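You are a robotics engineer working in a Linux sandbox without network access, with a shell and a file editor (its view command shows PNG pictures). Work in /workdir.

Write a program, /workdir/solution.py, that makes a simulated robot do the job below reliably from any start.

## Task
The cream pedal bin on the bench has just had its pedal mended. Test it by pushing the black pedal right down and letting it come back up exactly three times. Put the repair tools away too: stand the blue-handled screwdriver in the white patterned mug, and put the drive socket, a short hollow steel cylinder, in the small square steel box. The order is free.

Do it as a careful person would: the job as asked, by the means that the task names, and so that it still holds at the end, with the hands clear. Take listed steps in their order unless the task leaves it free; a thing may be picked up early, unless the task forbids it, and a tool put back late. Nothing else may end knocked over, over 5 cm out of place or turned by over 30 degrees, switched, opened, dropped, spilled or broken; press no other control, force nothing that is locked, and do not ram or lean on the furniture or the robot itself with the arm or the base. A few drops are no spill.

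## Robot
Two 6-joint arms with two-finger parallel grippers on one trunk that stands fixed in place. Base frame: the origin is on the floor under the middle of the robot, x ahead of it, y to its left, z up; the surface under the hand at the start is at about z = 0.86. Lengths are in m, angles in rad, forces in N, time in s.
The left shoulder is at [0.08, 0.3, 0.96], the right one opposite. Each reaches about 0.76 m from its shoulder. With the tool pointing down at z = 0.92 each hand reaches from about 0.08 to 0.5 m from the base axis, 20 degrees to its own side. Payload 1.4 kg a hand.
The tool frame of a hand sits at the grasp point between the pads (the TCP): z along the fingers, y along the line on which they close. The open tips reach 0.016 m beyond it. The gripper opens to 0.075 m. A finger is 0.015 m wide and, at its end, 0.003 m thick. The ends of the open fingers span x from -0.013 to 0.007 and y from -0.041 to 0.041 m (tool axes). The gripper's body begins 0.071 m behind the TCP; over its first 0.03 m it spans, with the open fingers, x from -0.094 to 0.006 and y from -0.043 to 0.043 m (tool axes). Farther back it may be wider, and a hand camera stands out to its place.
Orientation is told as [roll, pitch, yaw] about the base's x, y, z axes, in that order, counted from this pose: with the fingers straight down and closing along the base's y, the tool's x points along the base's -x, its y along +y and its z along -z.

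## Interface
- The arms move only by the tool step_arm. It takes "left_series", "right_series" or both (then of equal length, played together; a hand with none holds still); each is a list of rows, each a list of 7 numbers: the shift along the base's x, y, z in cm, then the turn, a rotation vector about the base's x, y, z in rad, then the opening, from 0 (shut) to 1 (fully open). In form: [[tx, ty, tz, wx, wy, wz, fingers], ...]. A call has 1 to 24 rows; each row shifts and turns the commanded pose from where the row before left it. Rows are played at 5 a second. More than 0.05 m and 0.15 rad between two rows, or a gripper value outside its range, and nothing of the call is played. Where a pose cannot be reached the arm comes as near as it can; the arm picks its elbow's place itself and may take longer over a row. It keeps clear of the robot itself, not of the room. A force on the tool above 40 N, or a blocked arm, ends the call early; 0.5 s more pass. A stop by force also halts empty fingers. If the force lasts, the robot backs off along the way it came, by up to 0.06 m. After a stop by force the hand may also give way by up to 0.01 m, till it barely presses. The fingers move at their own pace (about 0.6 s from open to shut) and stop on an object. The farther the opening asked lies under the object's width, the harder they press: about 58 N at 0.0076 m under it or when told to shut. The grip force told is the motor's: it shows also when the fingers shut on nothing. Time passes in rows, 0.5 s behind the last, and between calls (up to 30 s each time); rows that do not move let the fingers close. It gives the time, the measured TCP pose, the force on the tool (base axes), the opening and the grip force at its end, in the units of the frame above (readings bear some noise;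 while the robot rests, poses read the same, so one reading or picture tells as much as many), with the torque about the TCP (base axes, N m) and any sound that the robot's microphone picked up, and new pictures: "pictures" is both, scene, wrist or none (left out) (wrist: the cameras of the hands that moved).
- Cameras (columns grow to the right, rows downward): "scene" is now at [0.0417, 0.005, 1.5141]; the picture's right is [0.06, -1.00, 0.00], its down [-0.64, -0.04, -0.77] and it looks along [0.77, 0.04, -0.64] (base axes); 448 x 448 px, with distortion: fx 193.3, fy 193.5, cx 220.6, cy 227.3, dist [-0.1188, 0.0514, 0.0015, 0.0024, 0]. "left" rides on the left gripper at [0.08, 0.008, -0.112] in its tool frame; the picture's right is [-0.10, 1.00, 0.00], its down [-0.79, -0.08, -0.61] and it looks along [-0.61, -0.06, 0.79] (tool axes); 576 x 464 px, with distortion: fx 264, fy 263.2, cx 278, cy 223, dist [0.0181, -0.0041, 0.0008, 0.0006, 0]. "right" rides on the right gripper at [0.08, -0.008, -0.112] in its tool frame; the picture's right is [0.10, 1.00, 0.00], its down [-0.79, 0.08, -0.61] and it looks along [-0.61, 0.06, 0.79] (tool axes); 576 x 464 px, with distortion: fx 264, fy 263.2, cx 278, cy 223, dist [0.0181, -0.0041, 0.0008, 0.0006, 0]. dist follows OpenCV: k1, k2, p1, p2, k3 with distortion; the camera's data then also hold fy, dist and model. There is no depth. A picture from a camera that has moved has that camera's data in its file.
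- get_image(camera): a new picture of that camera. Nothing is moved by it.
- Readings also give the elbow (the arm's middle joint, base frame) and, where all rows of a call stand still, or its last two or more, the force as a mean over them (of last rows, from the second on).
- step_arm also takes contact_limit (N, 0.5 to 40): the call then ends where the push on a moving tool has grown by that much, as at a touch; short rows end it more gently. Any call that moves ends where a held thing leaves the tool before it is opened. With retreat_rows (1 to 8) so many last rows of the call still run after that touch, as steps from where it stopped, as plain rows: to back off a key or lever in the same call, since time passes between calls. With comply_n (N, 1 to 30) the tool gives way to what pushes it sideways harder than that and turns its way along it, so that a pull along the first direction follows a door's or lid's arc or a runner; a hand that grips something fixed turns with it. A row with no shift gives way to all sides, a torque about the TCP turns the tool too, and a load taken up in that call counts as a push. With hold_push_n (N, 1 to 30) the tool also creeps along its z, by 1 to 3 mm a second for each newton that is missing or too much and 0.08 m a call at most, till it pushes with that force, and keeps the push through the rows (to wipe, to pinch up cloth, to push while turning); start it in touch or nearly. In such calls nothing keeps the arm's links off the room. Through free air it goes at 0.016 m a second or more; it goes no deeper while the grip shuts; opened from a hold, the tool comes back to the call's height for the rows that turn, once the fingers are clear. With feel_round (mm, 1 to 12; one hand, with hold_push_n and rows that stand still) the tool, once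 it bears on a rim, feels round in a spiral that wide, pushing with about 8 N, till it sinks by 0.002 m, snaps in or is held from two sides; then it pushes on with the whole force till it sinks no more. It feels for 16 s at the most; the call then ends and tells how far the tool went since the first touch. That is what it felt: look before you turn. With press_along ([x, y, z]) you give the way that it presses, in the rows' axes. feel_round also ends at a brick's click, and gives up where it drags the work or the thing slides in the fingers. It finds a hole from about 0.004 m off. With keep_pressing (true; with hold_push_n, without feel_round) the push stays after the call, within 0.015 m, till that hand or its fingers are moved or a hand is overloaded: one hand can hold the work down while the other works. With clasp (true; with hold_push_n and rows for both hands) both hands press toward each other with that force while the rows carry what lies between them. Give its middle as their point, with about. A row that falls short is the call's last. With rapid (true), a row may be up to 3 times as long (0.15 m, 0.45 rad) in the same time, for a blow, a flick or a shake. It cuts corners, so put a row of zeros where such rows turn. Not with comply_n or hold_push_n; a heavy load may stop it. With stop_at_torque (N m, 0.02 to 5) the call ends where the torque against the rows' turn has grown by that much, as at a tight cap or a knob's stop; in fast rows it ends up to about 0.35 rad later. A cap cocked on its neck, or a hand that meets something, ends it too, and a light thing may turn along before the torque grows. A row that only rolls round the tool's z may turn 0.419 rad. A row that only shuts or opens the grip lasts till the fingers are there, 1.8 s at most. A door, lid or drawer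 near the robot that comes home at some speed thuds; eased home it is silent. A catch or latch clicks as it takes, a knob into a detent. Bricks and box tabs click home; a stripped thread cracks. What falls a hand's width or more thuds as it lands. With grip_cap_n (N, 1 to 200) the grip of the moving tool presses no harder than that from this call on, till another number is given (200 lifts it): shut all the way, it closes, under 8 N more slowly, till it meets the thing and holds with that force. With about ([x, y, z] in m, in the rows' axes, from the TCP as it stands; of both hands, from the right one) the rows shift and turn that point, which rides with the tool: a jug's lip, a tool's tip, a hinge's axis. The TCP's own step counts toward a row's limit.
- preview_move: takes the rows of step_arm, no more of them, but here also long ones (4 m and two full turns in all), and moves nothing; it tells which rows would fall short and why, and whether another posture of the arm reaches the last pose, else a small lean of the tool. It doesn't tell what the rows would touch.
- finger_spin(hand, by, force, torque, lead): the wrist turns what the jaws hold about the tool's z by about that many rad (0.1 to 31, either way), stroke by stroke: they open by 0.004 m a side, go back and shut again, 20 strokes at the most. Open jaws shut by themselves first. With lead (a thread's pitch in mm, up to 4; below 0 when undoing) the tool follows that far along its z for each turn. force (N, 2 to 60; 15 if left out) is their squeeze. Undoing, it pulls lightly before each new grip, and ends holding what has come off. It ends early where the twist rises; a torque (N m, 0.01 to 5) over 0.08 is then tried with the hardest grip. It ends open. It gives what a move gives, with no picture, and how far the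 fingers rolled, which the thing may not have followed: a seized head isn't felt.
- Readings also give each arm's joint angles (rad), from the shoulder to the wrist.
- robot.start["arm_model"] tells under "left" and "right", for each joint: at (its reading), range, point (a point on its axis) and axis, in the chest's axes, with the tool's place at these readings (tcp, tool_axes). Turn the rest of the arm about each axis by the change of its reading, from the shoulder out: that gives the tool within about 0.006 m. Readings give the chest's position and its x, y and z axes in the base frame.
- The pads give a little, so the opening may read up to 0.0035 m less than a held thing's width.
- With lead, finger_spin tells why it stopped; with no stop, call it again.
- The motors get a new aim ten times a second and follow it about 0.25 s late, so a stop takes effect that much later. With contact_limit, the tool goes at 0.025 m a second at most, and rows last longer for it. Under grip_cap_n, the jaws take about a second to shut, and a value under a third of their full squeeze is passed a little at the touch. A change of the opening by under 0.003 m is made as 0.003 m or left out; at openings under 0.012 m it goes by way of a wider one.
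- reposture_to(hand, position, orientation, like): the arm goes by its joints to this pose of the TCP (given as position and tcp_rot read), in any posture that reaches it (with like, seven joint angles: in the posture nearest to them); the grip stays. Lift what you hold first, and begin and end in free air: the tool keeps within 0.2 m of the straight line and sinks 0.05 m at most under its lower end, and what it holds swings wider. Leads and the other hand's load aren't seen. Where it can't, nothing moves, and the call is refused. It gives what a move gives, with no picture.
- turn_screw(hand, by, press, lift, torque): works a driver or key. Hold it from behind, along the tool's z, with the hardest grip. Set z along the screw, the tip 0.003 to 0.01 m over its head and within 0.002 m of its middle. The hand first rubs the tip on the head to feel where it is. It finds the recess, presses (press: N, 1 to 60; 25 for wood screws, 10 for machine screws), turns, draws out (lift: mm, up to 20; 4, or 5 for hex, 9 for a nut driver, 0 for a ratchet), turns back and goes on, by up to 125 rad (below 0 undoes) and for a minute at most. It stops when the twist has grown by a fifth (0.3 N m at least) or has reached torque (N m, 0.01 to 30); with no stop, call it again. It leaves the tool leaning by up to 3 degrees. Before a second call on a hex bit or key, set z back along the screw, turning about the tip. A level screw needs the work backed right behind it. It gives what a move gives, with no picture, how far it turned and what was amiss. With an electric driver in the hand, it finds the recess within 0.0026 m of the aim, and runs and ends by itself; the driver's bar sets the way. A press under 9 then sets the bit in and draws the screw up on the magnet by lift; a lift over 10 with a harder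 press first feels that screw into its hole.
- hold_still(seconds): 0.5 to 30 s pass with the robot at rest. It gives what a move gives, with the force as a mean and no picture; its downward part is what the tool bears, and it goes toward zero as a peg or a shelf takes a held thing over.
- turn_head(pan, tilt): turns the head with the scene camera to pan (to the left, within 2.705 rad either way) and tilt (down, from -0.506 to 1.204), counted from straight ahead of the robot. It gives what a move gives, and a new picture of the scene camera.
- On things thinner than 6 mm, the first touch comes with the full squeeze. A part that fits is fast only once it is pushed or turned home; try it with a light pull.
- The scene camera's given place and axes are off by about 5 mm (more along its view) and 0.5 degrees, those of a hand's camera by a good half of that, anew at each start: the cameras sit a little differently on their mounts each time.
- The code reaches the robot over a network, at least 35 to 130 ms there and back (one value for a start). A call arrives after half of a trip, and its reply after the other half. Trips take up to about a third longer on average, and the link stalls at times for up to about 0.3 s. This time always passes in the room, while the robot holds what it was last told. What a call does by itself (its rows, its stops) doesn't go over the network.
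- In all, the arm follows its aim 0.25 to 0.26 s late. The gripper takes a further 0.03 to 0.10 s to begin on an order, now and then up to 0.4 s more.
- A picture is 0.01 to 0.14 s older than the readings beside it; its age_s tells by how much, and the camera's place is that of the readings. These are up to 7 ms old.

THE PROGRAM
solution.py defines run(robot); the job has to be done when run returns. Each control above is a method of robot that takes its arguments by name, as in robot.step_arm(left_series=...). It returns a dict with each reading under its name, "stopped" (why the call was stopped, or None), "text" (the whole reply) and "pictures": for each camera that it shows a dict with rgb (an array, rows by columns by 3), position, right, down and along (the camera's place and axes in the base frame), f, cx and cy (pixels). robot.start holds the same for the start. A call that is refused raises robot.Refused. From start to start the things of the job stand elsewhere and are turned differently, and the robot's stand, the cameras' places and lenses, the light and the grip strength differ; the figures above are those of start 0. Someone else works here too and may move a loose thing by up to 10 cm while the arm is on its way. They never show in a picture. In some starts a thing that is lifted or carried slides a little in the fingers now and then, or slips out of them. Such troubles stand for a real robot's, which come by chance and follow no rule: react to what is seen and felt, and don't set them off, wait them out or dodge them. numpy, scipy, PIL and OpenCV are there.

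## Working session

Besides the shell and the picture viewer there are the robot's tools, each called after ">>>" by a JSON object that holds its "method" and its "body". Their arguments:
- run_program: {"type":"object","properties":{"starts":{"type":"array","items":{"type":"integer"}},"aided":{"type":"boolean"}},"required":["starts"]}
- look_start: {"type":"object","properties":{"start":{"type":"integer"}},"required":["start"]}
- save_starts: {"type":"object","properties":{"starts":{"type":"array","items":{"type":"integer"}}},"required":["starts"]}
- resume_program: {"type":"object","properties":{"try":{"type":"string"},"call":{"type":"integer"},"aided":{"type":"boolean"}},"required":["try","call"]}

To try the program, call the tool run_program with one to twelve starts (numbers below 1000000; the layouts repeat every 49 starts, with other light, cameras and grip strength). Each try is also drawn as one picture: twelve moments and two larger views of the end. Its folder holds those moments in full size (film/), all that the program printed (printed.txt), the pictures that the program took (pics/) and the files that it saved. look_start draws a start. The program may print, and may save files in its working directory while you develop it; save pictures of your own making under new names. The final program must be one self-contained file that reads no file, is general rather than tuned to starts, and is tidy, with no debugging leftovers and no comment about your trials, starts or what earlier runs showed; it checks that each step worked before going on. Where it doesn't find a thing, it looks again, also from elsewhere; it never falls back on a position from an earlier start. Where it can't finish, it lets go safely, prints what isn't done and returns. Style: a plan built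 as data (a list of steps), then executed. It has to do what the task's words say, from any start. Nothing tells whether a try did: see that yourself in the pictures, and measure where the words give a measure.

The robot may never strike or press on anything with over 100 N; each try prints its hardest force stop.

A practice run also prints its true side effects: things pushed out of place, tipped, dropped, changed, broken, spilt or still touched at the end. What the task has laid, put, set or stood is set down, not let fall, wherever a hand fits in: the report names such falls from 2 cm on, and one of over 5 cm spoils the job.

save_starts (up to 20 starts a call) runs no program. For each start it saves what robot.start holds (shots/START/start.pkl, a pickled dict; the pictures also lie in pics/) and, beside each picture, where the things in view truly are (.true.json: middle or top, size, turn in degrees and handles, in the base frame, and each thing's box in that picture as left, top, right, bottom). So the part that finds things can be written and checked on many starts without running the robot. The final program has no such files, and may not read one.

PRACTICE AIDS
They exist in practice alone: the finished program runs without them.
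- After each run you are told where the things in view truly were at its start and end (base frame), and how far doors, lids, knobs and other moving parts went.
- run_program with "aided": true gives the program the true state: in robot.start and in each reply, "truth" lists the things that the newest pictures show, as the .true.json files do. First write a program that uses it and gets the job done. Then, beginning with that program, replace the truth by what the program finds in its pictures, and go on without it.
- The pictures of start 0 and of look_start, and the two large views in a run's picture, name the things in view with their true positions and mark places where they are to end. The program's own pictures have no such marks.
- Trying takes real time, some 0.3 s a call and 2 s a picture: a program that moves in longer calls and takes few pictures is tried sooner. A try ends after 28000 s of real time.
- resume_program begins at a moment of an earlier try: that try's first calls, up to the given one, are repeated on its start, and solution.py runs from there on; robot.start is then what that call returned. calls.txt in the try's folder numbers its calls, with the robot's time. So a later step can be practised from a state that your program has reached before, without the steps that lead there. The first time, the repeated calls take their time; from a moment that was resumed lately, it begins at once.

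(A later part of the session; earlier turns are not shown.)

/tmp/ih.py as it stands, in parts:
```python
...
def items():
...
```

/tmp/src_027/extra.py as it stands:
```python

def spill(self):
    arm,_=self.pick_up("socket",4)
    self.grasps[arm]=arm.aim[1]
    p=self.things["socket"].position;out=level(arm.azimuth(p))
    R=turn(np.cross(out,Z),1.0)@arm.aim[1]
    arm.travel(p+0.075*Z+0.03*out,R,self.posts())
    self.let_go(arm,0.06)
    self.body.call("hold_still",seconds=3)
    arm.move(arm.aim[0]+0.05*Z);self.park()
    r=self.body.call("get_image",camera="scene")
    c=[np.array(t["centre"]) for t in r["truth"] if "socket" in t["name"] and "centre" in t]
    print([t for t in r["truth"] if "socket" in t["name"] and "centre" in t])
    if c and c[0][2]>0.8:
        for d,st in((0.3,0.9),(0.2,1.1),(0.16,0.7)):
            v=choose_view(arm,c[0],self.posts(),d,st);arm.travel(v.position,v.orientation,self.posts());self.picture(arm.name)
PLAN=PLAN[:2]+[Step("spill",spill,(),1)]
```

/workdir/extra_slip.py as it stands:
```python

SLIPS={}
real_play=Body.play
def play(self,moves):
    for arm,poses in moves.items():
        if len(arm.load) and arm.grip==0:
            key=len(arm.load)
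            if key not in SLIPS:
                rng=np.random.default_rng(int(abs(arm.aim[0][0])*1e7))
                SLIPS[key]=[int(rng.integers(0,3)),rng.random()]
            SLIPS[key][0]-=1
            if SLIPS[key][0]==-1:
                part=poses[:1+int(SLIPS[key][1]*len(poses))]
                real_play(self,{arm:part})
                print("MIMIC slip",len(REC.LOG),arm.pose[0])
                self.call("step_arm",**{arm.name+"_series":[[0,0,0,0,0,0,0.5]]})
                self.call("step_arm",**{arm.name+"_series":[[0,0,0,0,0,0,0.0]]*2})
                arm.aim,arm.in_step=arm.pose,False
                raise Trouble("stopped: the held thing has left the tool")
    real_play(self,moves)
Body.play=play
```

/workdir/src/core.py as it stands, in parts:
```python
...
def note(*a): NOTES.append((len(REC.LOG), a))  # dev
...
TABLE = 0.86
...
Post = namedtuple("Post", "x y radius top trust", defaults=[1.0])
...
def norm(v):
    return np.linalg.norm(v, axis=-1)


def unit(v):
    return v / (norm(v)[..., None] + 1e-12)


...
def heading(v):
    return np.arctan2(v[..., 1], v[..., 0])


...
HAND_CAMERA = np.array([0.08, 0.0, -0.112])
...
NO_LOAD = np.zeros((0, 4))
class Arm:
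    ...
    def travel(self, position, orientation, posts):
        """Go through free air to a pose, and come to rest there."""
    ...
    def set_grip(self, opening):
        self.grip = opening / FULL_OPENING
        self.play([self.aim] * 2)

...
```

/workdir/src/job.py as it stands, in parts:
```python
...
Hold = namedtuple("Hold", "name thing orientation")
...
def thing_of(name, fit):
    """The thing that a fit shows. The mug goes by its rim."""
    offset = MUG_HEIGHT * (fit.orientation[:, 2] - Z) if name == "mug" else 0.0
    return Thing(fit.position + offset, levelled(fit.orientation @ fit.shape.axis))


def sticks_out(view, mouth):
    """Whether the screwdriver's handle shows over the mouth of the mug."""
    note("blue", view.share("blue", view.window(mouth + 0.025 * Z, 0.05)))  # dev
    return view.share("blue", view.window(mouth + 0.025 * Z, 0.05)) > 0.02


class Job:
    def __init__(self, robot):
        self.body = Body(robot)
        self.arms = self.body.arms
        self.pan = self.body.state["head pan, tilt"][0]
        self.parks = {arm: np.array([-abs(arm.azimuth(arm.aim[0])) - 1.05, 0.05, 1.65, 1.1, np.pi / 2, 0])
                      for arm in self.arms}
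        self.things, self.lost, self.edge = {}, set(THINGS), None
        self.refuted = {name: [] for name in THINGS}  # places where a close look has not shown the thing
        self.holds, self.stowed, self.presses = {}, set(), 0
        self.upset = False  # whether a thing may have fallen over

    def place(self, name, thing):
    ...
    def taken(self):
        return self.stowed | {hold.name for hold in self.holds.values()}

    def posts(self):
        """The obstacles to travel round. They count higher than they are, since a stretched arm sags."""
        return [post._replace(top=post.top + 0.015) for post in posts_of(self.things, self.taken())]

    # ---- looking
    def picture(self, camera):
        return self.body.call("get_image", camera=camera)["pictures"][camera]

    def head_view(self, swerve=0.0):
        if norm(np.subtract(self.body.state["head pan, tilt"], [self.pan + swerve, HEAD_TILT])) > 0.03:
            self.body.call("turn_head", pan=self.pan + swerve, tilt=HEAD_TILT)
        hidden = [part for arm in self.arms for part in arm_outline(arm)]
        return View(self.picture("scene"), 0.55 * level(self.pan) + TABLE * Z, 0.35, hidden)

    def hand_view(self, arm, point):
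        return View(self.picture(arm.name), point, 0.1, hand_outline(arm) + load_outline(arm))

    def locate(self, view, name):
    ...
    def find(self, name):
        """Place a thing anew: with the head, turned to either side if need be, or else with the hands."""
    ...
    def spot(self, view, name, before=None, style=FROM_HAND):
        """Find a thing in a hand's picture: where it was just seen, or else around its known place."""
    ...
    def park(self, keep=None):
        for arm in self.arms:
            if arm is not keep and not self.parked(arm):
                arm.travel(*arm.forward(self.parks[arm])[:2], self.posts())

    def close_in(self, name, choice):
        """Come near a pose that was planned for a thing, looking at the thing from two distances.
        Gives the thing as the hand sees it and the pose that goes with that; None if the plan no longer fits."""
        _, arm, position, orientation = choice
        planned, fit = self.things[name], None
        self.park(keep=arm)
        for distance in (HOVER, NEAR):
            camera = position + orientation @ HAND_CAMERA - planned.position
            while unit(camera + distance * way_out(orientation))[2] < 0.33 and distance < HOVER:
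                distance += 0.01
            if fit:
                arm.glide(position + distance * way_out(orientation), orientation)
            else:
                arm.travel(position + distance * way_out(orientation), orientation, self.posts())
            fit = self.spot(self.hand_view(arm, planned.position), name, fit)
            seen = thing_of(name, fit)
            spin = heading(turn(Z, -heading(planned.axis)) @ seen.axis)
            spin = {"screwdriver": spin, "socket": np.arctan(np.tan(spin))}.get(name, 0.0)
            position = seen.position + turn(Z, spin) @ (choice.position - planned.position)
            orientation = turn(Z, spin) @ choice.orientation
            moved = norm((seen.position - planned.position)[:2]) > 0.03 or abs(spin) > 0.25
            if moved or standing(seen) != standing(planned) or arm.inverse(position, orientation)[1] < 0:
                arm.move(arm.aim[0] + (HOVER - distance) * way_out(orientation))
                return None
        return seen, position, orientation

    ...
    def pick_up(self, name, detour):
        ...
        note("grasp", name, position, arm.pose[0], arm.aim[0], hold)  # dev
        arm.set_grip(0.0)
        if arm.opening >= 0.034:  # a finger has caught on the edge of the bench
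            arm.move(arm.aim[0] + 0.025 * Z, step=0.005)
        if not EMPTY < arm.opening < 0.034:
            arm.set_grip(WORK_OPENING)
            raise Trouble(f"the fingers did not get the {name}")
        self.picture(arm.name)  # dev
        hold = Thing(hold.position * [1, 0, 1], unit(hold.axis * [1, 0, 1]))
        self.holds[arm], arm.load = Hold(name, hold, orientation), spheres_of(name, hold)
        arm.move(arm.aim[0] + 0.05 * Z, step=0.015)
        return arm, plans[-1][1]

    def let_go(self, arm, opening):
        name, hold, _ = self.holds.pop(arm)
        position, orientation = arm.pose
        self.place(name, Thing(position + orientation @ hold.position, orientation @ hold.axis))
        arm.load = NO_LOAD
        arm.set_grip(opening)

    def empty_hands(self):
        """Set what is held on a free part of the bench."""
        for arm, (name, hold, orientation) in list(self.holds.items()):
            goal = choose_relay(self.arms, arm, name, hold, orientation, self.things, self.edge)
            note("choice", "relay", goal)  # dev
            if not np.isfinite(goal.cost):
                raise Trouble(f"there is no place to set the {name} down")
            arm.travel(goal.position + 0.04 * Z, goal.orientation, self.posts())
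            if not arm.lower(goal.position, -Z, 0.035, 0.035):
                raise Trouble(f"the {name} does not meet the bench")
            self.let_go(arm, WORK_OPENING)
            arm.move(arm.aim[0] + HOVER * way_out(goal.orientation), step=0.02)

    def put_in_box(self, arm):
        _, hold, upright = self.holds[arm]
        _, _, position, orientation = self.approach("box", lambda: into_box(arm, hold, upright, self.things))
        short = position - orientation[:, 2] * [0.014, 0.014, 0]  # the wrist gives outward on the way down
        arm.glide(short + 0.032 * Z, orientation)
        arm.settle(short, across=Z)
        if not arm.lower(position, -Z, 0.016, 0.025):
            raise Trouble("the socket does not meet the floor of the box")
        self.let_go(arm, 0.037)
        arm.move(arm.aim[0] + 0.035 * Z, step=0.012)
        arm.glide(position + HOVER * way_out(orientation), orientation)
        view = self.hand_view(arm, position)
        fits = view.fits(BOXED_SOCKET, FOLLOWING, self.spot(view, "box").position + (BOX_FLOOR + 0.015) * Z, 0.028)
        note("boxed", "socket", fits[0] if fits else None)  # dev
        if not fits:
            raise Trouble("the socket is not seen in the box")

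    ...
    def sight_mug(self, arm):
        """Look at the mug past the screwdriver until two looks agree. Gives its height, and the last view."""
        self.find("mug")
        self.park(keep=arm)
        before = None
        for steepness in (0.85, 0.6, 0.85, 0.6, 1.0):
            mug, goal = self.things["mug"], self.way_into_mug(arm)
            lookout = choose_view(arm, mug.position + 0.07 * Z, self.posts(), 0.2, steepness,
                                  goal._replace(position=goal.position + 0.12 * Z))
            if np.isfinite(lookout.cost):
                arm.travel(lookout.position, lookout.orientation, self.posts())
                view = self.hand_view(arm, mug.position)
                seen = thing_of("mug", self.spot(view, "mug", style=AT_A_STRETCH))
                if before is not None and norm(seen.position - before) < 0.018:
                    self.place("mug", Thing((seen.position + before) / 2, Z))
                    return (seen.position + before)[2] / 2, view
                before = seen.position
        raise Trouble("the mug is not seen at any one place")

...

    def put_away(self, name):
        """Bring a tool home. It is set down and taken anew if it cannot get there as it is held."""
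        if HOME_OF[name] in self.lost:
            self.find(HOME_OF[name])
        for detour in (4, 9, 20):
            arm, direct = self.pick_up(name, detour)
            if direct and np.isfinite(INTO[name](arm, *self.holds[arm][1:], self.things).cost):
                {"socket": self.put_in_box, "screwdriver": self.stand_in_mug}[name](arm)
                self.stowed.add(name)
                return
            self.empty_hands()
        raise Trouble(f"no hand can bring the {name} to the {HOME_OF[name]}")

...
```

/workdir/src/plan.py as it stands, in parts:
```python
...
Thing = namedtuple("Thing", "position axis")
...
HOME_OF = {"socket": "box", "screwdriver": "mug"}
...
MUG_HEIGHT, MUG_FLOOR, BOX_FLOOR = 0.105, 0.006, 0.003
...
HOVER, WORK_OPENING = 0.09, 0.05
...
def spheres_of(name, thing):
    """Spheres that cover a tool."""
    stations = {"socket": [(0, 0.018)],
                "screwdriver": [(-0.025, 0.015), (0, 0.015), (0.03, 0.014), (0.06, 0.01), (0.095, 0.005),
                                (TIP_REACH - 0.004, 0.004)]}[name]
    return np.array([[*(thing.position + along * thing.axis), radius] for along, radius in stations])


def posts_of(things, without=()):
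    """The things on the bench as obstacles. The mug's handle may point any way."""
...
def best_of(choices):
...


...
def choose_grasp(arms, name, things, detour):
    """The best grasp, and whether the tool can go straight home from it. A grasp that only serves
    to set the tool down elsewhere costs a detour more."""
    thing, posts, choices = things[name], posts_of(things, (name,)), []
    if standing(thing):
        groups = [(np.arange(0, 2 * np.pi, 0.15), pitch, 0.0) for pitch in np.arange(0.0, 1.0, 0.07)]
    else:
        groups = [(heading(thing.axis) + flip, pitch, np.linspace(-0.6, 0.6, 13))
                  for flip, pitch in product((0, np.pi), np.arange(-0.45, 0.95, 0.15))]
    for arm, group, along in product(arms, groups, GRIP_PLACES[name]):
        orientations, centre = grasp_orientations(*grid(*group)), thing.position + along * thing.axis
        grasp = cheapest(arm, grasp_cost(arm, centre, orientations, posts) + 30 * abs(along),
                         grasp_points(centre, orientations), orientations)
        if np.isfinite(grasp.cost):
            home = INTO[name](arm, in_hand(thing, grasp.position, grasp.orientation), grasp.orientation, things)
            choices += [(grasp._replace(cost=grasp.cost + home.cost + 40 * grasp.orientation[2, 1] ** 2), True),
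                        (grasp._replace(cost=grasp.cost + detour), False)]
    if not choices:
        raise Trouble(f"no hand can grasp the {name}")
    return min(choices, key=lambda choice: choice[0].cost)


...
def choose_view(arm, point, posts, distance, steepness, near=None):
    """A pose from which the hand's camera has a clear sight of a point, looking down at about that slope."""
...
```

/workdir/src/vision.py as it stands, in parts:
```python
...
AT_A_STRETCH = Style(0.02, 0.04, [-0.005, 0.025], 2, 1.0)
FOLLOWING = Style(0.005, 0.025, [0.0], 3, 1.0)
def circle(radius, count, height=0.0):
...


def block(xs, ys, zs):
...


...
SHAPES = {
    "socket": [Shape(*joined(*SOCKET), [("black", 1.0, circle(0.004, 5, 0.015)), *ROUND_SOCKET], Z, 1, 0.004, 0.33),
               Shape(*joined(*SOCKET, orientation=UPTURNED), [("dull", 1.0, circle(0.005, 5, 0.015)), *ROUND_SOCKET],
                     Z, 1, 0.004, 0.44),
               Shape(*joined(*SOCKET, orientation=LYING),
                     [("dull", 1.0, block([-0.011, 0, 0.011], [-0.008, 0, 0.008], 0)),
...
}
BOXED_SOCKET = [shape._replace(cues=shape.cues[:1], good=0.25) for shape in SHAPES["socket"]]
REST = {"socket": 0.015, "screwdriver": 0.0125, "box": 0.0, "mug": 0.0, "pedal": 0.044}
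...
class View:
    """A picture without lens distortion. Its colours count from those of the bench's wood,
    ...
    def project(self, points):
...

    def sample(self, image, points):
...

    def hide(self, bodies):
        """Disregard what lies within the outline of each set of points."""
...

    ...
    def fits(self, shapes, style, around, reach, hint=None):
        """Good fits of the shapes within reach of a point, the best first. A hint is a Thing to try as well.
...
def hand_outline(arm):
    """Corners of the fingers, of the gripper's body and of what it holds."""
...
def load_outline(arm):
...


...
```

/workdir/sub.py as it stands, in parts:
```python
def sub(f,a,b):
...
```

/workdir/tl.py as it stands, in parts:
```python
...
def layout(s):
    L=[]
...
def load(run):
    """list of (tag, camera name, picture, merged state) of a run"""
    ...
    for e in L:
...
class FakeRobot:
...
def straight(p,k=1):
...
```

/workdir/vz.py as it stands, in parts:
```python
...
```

```bash
cd /workdir; cp solution.py keep/solution_037.py; rm -rf keep/src_037; cp -r src keep/src_037; cp /tmp/boxes.pkl keep/; cat /tmp/b2.py; cat /tmp/b3.py; python - <<'E'
import pickle,numpy as np
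o=pickle.load(open('/tmp/b4_0.pkl','rb'))+pickle.load(open('/tmp/b4_1.pkl','rb'))
for k in sorted(set(x[1] for x in o)):
    r=[x for x in o if x[1]==k]
    print(k,len(r))
    r.sort(key=lambda x:-x[5] if k in('empty',0) else x[5])
    for x in r[:14]: print('  ',x[0],*[f'{v:.2f}' for v in x[2:]])
E
```

```text
import sys;sys.path.insert(0,'/workdir')
from tl import *
from vision import *
from vz import grid as G
B=[s._replace(good=0.05) for s in BOXED_SOCKET];ims=[];lab=[]
for r in sys.argv[1:]:
    run=glob.glob('/workdir/runs/'+r)[0];N=pickle.load(open(run+'/notes.pkl','rb'));st,L=pickle.load(open(run+'/log.pkl','rb'));state=dict(st)
    c={i:n[2] for i,n in N if n[:2]==['spot','box'] and n[2]};full=[i for i,n in N if n[0]=='boxed']
    for i,e in enumerate(L):
        state.update(e['reply'])
        if i+1 in (min(c),max(c)):
            (h,p),=e['reply']['pictures'].items();arm=[a for a in Body(FakeRobot(state)).arms if a.name==h][0]
            if i+1 not in full: arm.load=np.array([[0,0,0.004,0.018]])
            v=View(p,c[i+1][1],0.1,hand_outline(arm)+load_outline(arm))
            f=v.fits(B,FOLLOWING,c[i+1][1]+0.018*Z,0.028)[0]
            im=straight(p).copy();im=cv2.resize(im,None,fx=2,fy=2,interpolation=cv2.INTER_CUBIC)
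            E=v.project(f.position+v.outline(f.shape,f.position,f.orientation)@f.orientation.T)*2
            for a,b in E[::2]: cv2.circle(im,tuple(a.astype(int)),1,(255,0,0),-1)
            u=(v.project(c[i+1][1][None]+0.012*Z)[0]*2).astype(int)
            ims.append(im[max(u[1]-150,0):u[1]+150,max(u[0]-150,0):u[0]+150]);lab.append(f'{r[-4:]} {f.score:.2f}')
G(ims,'viz/a.png',4,1,lab)
"""dataset of box pictures: (tag, picture, hidden, box fit, kind)"""
import sys;sys.path.insert(0,'/workdir')
from tl import *
from vision import *
D=[]
for run in sorted(glob.glob('/workdir/runs/03[0-36]*/log.pkl')):
    run=run[:-8];N=pickle.load(open(run+'/notes.pkl','rb'));st,L=pickle.load(open(run+'/log.pkl','rb'));state=dict(st)
    c={i:n[2] for i,n in N if n[:2]==['spot','box'] and n[2]};full=[i for i,n in N if n[0]=='boxed'];t=[i for i,n in N if n[0]=='topple'];s=int(run.split('start')[1])
    for i,e in enumerate(L):
        state.update(e['reply'])
        if i+1 in c:
            (h,p),=e['reply']['pictures'].items();arm=[a for a in Body(FakeRobot(state)).arms if a.name==h][0]
            if t: kind='empty' if i+1<=t[0] or s in(984,988,989,993,1018) else 'standing' if s==1027 else 'lying'
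            else:
                kind='standing' if i+1 in full else 'empty'
                if kind=='empty': arm.load=np.array([[0,0,0.004,0.018]])
            D.append((run.split('/')[-1].replace('_start',':'),p,hand_outline(arm)+load_outline(arm),c[i+1][:3],kind))
pickle.dump(D,open('/tmp/boxes.pkl','wb'));print(len(D),[sum(d[4]==k for d in D) for k in('empty','standing','lying')])
from vz import grid as G
ims=[];lab=[]
for tag,p,hid,f,kind in D:
    if kind=='lying' or tag.startswith('036') and len(ims)%3==2:
        v=View(p,f[1],0.1,hid);im=cv2.resize(straight(p),None,fx=2,fy=2,interpolation=cv2.INTER_CUBIC);u=(v.project(f[1][None]+0.012*Z)[0]*2).astype(int)
        ims.append(im[max(u[1]-130,0):u[1]+130,max(u[0]-130,0):u[0]+130]);lab.append(tag[4:]+kind)
G(ims,'viz/a.png',6,0.9,lab)
empty 128
   036:989 0.34 0.48 0.43 1.52 0.40 870.00
   032:1003 0.18 0.33 0.26 0.91 0.20 511.00
   030:1012 0.26 0.43 0.34 0.90 0.13 657.00
   036:988 0.19 0.46 0.41 0.86 0.17 870.00
   033:1019 0.18 0.36 0.36 0.82 0.31 540.00
   031:998 0.30 0.28 0.30 0.78 0.31 443.00
   032:998 0.27 0.28 0.31 0.77 0.30 501.00
   032:1005 0.35 0.54 0.52 0.72 0.04 174.00
   030:1012 0.27 0.43 0.34 0.72 0.18 670.00
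   032:1014 0.27 0.37 0.31 0.71 0.14 756.00
   036:991 0.33 0.42 0.37 0.71 0.10 728.00
   032:1010 0.30 0.39 0.32 0.70 0.15 646.00
   030:993 0.23 0.27 0.26 0.70 0.11 437.00
   036:983 0.22 0.42 0.38 0.69 0.11 841.00
lying 12
   036:1005 0.28 0.46 0.40 0.70 0.21 598.00
   036:983 0.23 0.43 0.43 1.01 0.31 810.00
   036:983 0.24 0.51 0.46 1.13 0.36 750.00
   036:980 0.30 0.44 0.44 1.29 0.52 810.00
   036:987 0.31 0.54 0.49 1.38 0.24 690.00
   036:1001 0.23 0.36 0.32 1.52 0.46 780.00
   036:987 0.31 0.56 0.53 1.62 0.24 750.00
   036:1001 0.30 0.42 0.27 1.67 0.34 720.00
   036:980 0.26 0.54 0.47 1.68 0.48 720.00
   036:991 0.23 0.55 0.48 1.70 0.31 783.00
   036:991 0.23 0.46 0.34 1.96 0.31 729.00
   036:1005 0.26 0.50 0.45 2.03 0.29 700.00
standing 48
   032:1009 0.61 0.43 0.47 0.94 0.31 588.00
   032:1015 0.62 0.35 0.44 0.96 0.24 494.00
   032:997 0.55 0.38 0.35 1.02 0.22 437.00
   032:995 0.58 0.47 0.45 1.04 0.43 600.00
   030:987 0.62 0.43 0.42 1.05 0.46 528.00
   033:500123 0.62 0.51 0.46 1.07 0.33 560.00
   030:1023 0.61 0.46 0.41 1.07 0.16 532.00
   033:1027 0.62 0.46 0.41 1.09 0.25 609.00
   032:1004 0.63 0.47 0.50 1.10 0.26 600.00
   033:288461 0.63 0.38 0.40 1.12 0.22 638.00
   033:1025 0.63 0.43 0.47 1.12 0.33 594.00
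   033:1016 0.49 0.43 0.40 1.15 0.29 580.00
   033:1019 0.61 0.42 0.45 1.20 0.23 630.00
   030:1021 0.64 0.45 0.49 1.21 0.27 425.00
```

```bash
cd /workdir; cat > /tmp/b5.py <<'E'
import sys;sys.path.insert(0,'/workdir')
from tl import *
from vision import *
from vz import grid as G
D=pickle.load(open('/tmp/boxes.pkl','rb'))
o0=pickle.load(open('/tmp/b4_0.pkl','rb'));o1=pickle.load(open('/tmp/b4_1.pkl','rb'))
O=[None]*len(D);O[0::2]=o0;O[1::2]=o1
idx=sorted([i for i in range(len(D)) if D[i][4]=='empty'],key=lambda i:-O[i][5])[:12]+[i for i in range(len(D)) if D[i][4]=='lying']
ims=[];lab=[]
for i in idx:
    tag,p,hid,f,kind=D[i]
    v=View(p,f[1],0.1,hid);im=cv2.resize(straight(p),None,fx=2,fy=2,interpolation=cv2.INTER_CUBIC);u=(v.project(f[1][None]+0.012*Z)[0]*2).astype(int)
    im=cv2.copyMakeBorder(im,130,130,130,130,0)
    ims.append(im[u[1]:u[1]+260,u[0]:u[0]+260]);lab.append(f'{tag[4:]} {kind[0]} {O[i][5]:.2f} {O[i][6]:.2f}')
G(ims,'viz/a.png',6,0.9,lab)
E
export OMP_NUM_THREADS=1 OPENBLAS_NUM_THREADS=1; python /tmp/b5.py
```

```text
(no output)
```

View /workdir/viz/a.png

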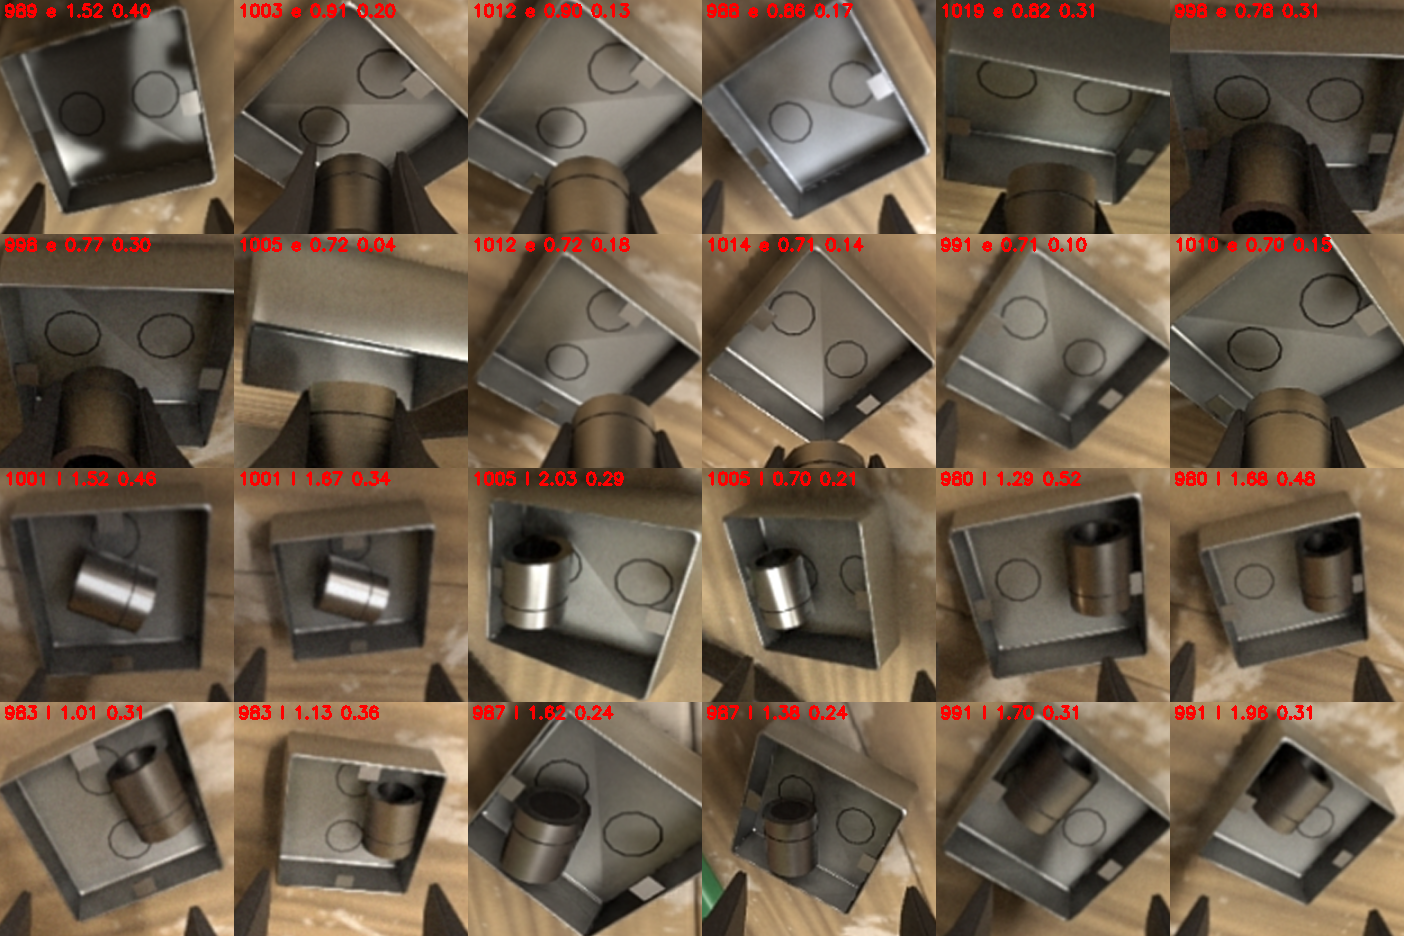

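```bash
cd /workdir; cat > /tmp/b6.py <<'E'
import sys;sys.path.insert(0,'/workdir')
from tl import *
from vision import *
D=pickle.load(open('/tmp/boxes.pkl','rb'))
out={}
for tag,p,hid,f,kind in D:
    view=View(p,f[1],0.1,hid)
    floor = block(*[np.linspace(-0.029, 0.029, 30)] * 2, BOX_FLOOR)
    eye = (view.origin - f[1]) @ f[2]
    rim = floor + (eye - floor) * 0.022 / eye[2]
    floor = f[1] + floor @ f[2].T
    sight = (np.abs(rim[:, :2]).max(1) < 0.031) & (view.sample(view.seen, floor)[0] > 0.9)
    r=[]
    for im in (view.tones[...,0].copy(),cv2.medianBlur(view.tones[...,0].copy(),5),cv2.morphologyEx(view.tones[...,0].copy(),cv2.MORPH_CLOSE,np.ones((5,5)))):
        l=view.sample(im,floor)[0,sight]
        r+=[np.ptp(np.percentile(l,[5,95])),l.std(),np.median(l)-np.percentile(l,5)]
    t=view.sample(cv2.medianBlur(view.tones,5),floor)[0,sight]
    r+=[t[:,1].std(),np.sqrt(t[:,0].std()*t[:,1].std()),np.sqrt(np.linalg.det(np.cov(t[:,:2].T)))**0.5]
    out.setdefault(kind,[]).append(r)
np.set_printoptions(precision=3,suppress=True,linewidth=200)
for k,v in out.items():
    v=np.sort(np.array(v),0);print(k);print(v[-6:] if k=='empty' else v[:4])
E
export OMP_NUM_THREADS=1 OPENBLAS_NUM_THREADS=1; python /tmp/b6.py
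```

```text
empty
[[0.921 0.291 0.58  0.777 0.255 0.53  0.799 0.249 0.525 0.082 0.129 0.106]
 [0.93  0.294 0.591 0.819 0.278 0.548 0.843 0.271 0.53  0.091 0.132 0.108]
 [0.932 0.304 0.615 0.853 0.284 0.548 0.866 0.273 0.535 0.094 0.153 0.109]
 [0.945 0.304 0.634 0.906 0.284 0.553 0.881 0.285 0.557 0.098 0.158 0.118]
 [1.021 0.326 0.666 0.915 0.287 0.598 0.911 0.293 0.569 0.1   0.169 0.136]
 [1.568 0.562 0.693 1.532 0.554 0.645 1.507 0.55  0.619 0.122 0.26  0.174]]
standing
[[1.03  0.342 0.44  0.975 0.334 0.411 0.925 0.318 0.264 0.047 0.136 0.111]
 [1.03  0.352 0.462 1.001 0.336 0.429 0.948 0.329 0.379 0.049 0.142 0.118]
 [1.073 0.365 0.471 1.056 0.354 0.445 1.004 0.344 0.436 0.061 0.148 0.128]
 [1.112 0.367 0.666 1.075 0.359 0.604 1.017 0.346 0.581 0.065 0.156 0.135]]
lying
[[0.879 0.366 0.541 0.737 0.325 0.485 0.715 0.288 0.463 0.068 0.148 0.135]
 [1.16  0.378 0.672 1.052 0.358 0.547 0.926 0.333 0.527 0.074 0.176 0.158]
 [1.337 0.417 0.728 1.223 0.4   0.614 1.035 0.384 0.527 0.077 0.185 0.16 ]
 [1.374 0.439 0.918 1.329 0.424 0.822 1.204 0.395 0.701 0.095 0.187 0.173]]
```

```bash
cd /workdir; cat sub.py; cat > /tmp/e1.py <<'E'
import sys;sys.path.insert(0,'/workdir')
from sub import sub
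sub('vision.py','''BOXED_SOCKET = [shape._replace(cues=shape.cues[:1], good=0.25) for shape in SHAPES["socket"]]''',
'''BOXED_SOCKET = [shape._replace(cues=shape.cues[:1], good=0.42) for shape in SHAPES["socket"][:2]]''')
sub('job.py','''class Job:
''','''def shows_socket(view, box):
    """Whether the socket shows in the box: by its outline if it stands, or else by the light and shade
    that it brings to the plain floor, as far as that is in sight."""
    floor = block(*[np.linspace(-0.029, 0.029, 30)] * 2, BOX_FLOOR)
    eye = (view.origin - box.position) @ box.orientation
    open_to_eye = np.abs(floor + (eye - floor) * 0.022 / eye[2])[:, :2].max(1) < 0.031
    floor = box.position + floor @ box.orientation.T
    light = view.sample(view.tones, floor)[0, open_to_eye & (view.sample(view.seen, floor)[0] > 0.9), 0]
    note("boxed", light.std(), len(light), (view.fits(BOXED_SOCKET, FOLLOWING, box.position + (BOX_FLOOR + 0.015) * Z, 0.028) or [None])[0])  # dev
    return (len(light) > 100 and light.std() > 0.34
            or bool(view.fits(BOXED_SOCKET, FOLLOWING, box.position + (BOX_FLOOR + 0.015) * Z, 0.028)))


class Job:
''')
sub('job.py','''        fits = view.fits(BOXED_SOCKET, FOLLOWING, self.spot(view, "box").position + (BOX_FLOOR + 0.015) * Z, 0.028)
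        note("boxed", "socket", fits[0] if fits else None)  # dev
        if not fits:
''','''        if not shows_socket(view, self.spot(view, "box")):
''')
sub('job.py','''        self.upset = False  # whether a thing may have fallen over
''','''        self.released = set()  # tools that have left the fingers and may be in their homes
        self.upset = False  # whether a thing may have fallen over
''')
sub('job.py','''        return [post._replace(top=post.top + 0.015) for post in posts_of(self.things, self.taken())]
''','''        posts = posts_of(self.things, self.taken())
        if "screwdriver" in self.released:
            posts.append(Post(*self.things["mug"].position[:2], 0.055, TABLE + 0.175))
        return [post._replace(top=post.top + 0.015) for post in posts]
''')
sub('job.py','''        self.holds[arm], arm.load = Hold(name, hold, orientation), spheres_of(name, hold)
''','''        self.holds[arm], arm.load = Hold(name, hold, orientation), spheres_of(name, hold)
        self.released.discard(name)
''')
sub('job.py','''        arm.load = NO_LOAD
        arm.set_grip(opening)
''','''        self.released.add(name)
        arm.load = NO_LOAD
        arm.set_grip(opening)
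''')
sub('job.py','''            self.let_go(arm, WORK_OPENING)
''','''            self.let_go(arm, WORK_OPENING)
            self.released.discard(name)
''')
sub('job.py','''    def put_away(self, name):
        """Bring a tool home. It is set down and taken anew if it cannot get there as it is held."""
        if HOME_OF[name] in self.lost:
            self.find(HOME_OF[name])
''','''    def at_home(self, name):
        """Have a good look whether a tool is in its home."""
        home = HOME_OF[name]
        self.find(home)
        point = self.things[home].position
        height, distance, steepness = {"box": (0.0, 0.17, 1.2), "mug": (0.09, 0.22, 0.6)}[home]
        _, arm, position, orientation = best_of(choose_view(arm, point + height * Z, self.posts(), distance, steepness)
                                                for arm in self.arms)
        self.park(keep=arm)
        arm.travel(position, orientation, self.posts())
        view = self.hand_view(arm, point)
        fit = self.spot(view, home, style=AT_A_STRETCH)
        self.park()
        if home == "box":
            return shows_socket(view, fit)
        mouth = thing_of("mug", fit).position + MUG_HEIGHT * Z
        return sticks_out(view, mouth) and sticks_out(self.head_view(heading(mouth) - self.pan), mouth)

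    def put_away(self, name):
        """Bring a tool home. It is set down and taken anew if it cannot get there as it is held."""
        if name in self.released and self.at_home(name):
            self.stowed.add(name)
            return
        if HOME_OF[name] in self.lost:
            self.find(HOME_OF[name])
''')
E
python /tmp/e1.py; grep -n "shows_socket\|released" src/job.py
```

```text
def sub(f,a,b):
    s=open('/workdir/src/'+f).read();assert s.count(a)==1,(f,a,s.count(a));open('/workdir/src/'+f,'w').write(s.replace(a,b))
29:def shows_socket(view, box):
52:        self.released = set()  # tools that have left the fingers and may be in their homes
66:        if "screwdriver" in self.released:
253:        self.released.discard(name)
261:        self.released.add(name)
276:            self.released.discard(name)
291:        if not shows_socket(view, self.spot(view, "box")):
357:            return shows_socket(view, fit)
363:        if name in self.released and self.at_home(name):
420:            note("released", self.body.sounds)  # dev
```

```bash
cd /workdir; cat > /tmp/e2.py <<'E'
import sys;sys.path.insert(0,'/workdir')
from sub import sub
sub('job.py','''    def hand_view(self, arm, point):
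        return View(self.picture(arm.name), point, 0.1, hand_outline(arm) + load_outline(arm))
''','''    def hand_view(self, arm, name, point):
        """A hand's picture in which to seek a thing. The mug's pattern must not pass for the socket."""
        hidden = hand_outline(arm) + load_outline(arm)
        if name == "socket" and "mug" not in self.lost:
            hidden.append(self.things["mug"].position + np.vstack([circle(0.034, 12), circle(0.043, 12, MUG_HEIGHT)]))
        return View(self.picture(arm.name), point, 0.1, hidden)
''')
sub('job.py','''            view = self.hand_view(arm, point)
            view.hide(''','''            view = self.hand_view(arm, name, point)
            view.hide(''')
sub('job.py','self.hand_view(arm, planned.position)','self.hand_view(arm, name, planned.position)')
sub('job.py','self.hand_view(arm, position)','self.hand_view(arm, "box", position)')
sub('job.py','self.hand_view(arm, mug.position)','self.hand_view(arm, "mug", mug.position)')
sub('job.py','''        _, arm, position, orientation = best_of(choose_view(arm, point + height * Z, self.posts(), distance, steepness)
                                                for arm in self.arms)
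        self.park(keep=arm)
        arm.travel(position, orientation, self.posts())
        view = self.hand_view(arm, point)
''','''        lookout = best_of(choose_view(arm, point + height * Z, self.posts(), distance, steepness) for arm in self.arms)
        if not np.isfinite(lookout.cost):
            return False
        self.park(keep=lookout.arm)
        lookout.arm.travel(lookout.position, lookout.orientation, self.posts())
        view = self.hand_view(lookout.arm, home, point)
''')
sub('plan.py','''        groups = [(heading(thing.axis) + flip, pitch, np.linspace(-0.6, 0.6, 13))
                  for flip, pitch in product((0, np.pi), np.arange(-0.45, 0.95, 0.15))]
''','''        flips = np.arange(0, 2 * np.pi, np.pi / 2 if name == "socket" else np.pi)
        groups = [(heading(thing.axis) + flip, pitch, np.linspace(-0.6, 0.6, 13))
                  for flip, pitch in product(flips, np.arange(-0.45, 0.95, 0.15))]
''')
E
python /tmp/e2.py; export OMP_NUM_THREADS=1 OPENBLAS_NUM_THREADS=1; python - <<'E'
import sys;sys.path.insert(0,'/workdir')
from tl import *
from vision import *
import job
D=[]
for s in range(49):
    T=layout(s)
    if len(T)<5: print(s,list(T));continue
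    st=pickle.load(open(f'/workdir/shots/{s}/start.pkl','rb'))
    J=job.Job(FakeRobot(st));J.things=T;J.released={'screwdriver'}
    c=[]
    for home,(h,d,sp) in {"box": (0.0, 0.17, 1.2), "mug": (0.09, 0.22, 0.6)}.items():
        l=best_of(choose_view(a,T[home].position+h*Z,J.posts(),d,sp) for a in J.arms)
        cam=l.position+l.orientation@HAND_CAMERA-T[home].position-h*Z
        c+=[l.cost,norm(cam),np.arcsin(unit(cam)[2])]
    D.append([s,norm((T['socket'].position-T['mug'].position)[:2]),*c])
np.set_printoptions(precision=2,suppress=True,linewidth=200)
D=np.array(D);print(D.min(0),D.max(0),np.median(D,0),sep='\n')
E
```

```text
[0.   0.2  2.66 0.22 0.82 1.97 0.29 0.41]
[48.    0.58  4.29  0.29  1.16  2.86  0.37  0.55]
[24.    0.42  3.21  0.22  1.11  1.97  0.29  0.51]
```

```bash
cd /workdir; cat > /tmp/e3.py <<'E'
import sys;sys.path.insert(0,'/workdir')
from sub import sub
sub('job.py','''        hold = Thing(hold.position * [1, 0, 1], unit(hold.axis * [1, 0, 1]))
''','''        # The closing fingers centre the tool, and square up the long one.
        hold = Thing(hold.position * [1, 0, 1], hold.axis if name == "socket" else unit(hold.axis * [1, 0, 1]))
''')
E
python /tmp/e3.py; sed -i 's/rng.integers(0,3)/rng.integers(0,6)/' extra_slip.py; cp extra_slip.py src/extra.py; python build.py dev; cat sm.py; cat pn.py
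```

```text
1394 lines
"""sm.py runs: one line of checks for each run"""
import pickle,sys,glob,numpy as np
for run in sorted(glob.glob('runs/'+sys.argv[1]),key=lambda r:(r.split('_')[0],int(r.split('start')[1]))):
    N=pickle.load(open(run+'/notes.pkl','rb'));g=lambda k:[n for i,n in N if n[0]==k];s=int(run.split('start')[1])
    low={}
    for n in g('spot'): low[n[1][:3]]=min(low.get(n[1][:3],9),n[2][0] if n[2] else 0)
    print(s,f'L{s%49}','high',[round(1000*n[2]) for n in g('higher')],'min',{k:round(float(v),2) for k,v in low.items()},'box',[n[2] and round(float(n[2][0]),2) for n in g('boxed')],
      'push',len(g('push')),'bare',[round(float(n[1]),2) for n in g('bare')],'blue',[round(float(n[1]),2) for n in g('blue')],'lost',[n[1][:3] for n in g('glance') if n[2] is None])
"""pn.py run kinds...: print notes"""
import pickle,sys,glob,numpy as np
np.set_printoptions(precision=3,suppress=True,linewidth=220)
def f(x):
    if isinstance(x,(float,np.floating)): return f'{x:.3f}'
    if isinstance(x,np.ndarray): return str(x) if x.ndim<2 else 'R'
    if isinstance(x,(list,tuple)): return '('+' '.join(map(f,x))+')'
    return str(x)
if __name__=='__main__':
  for run in sorted(glob.glob('runs/'+sys.argv[1])):
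    print('==',run,open(run+'/printed.txt').read().strip()[:600])
    for i,n in pickle.load(open(run+'/notes.pkl','rb')):
        if n[0] in sys.argv[2:] or len(sys.argv)<3: print(i,*map(f,n))
```

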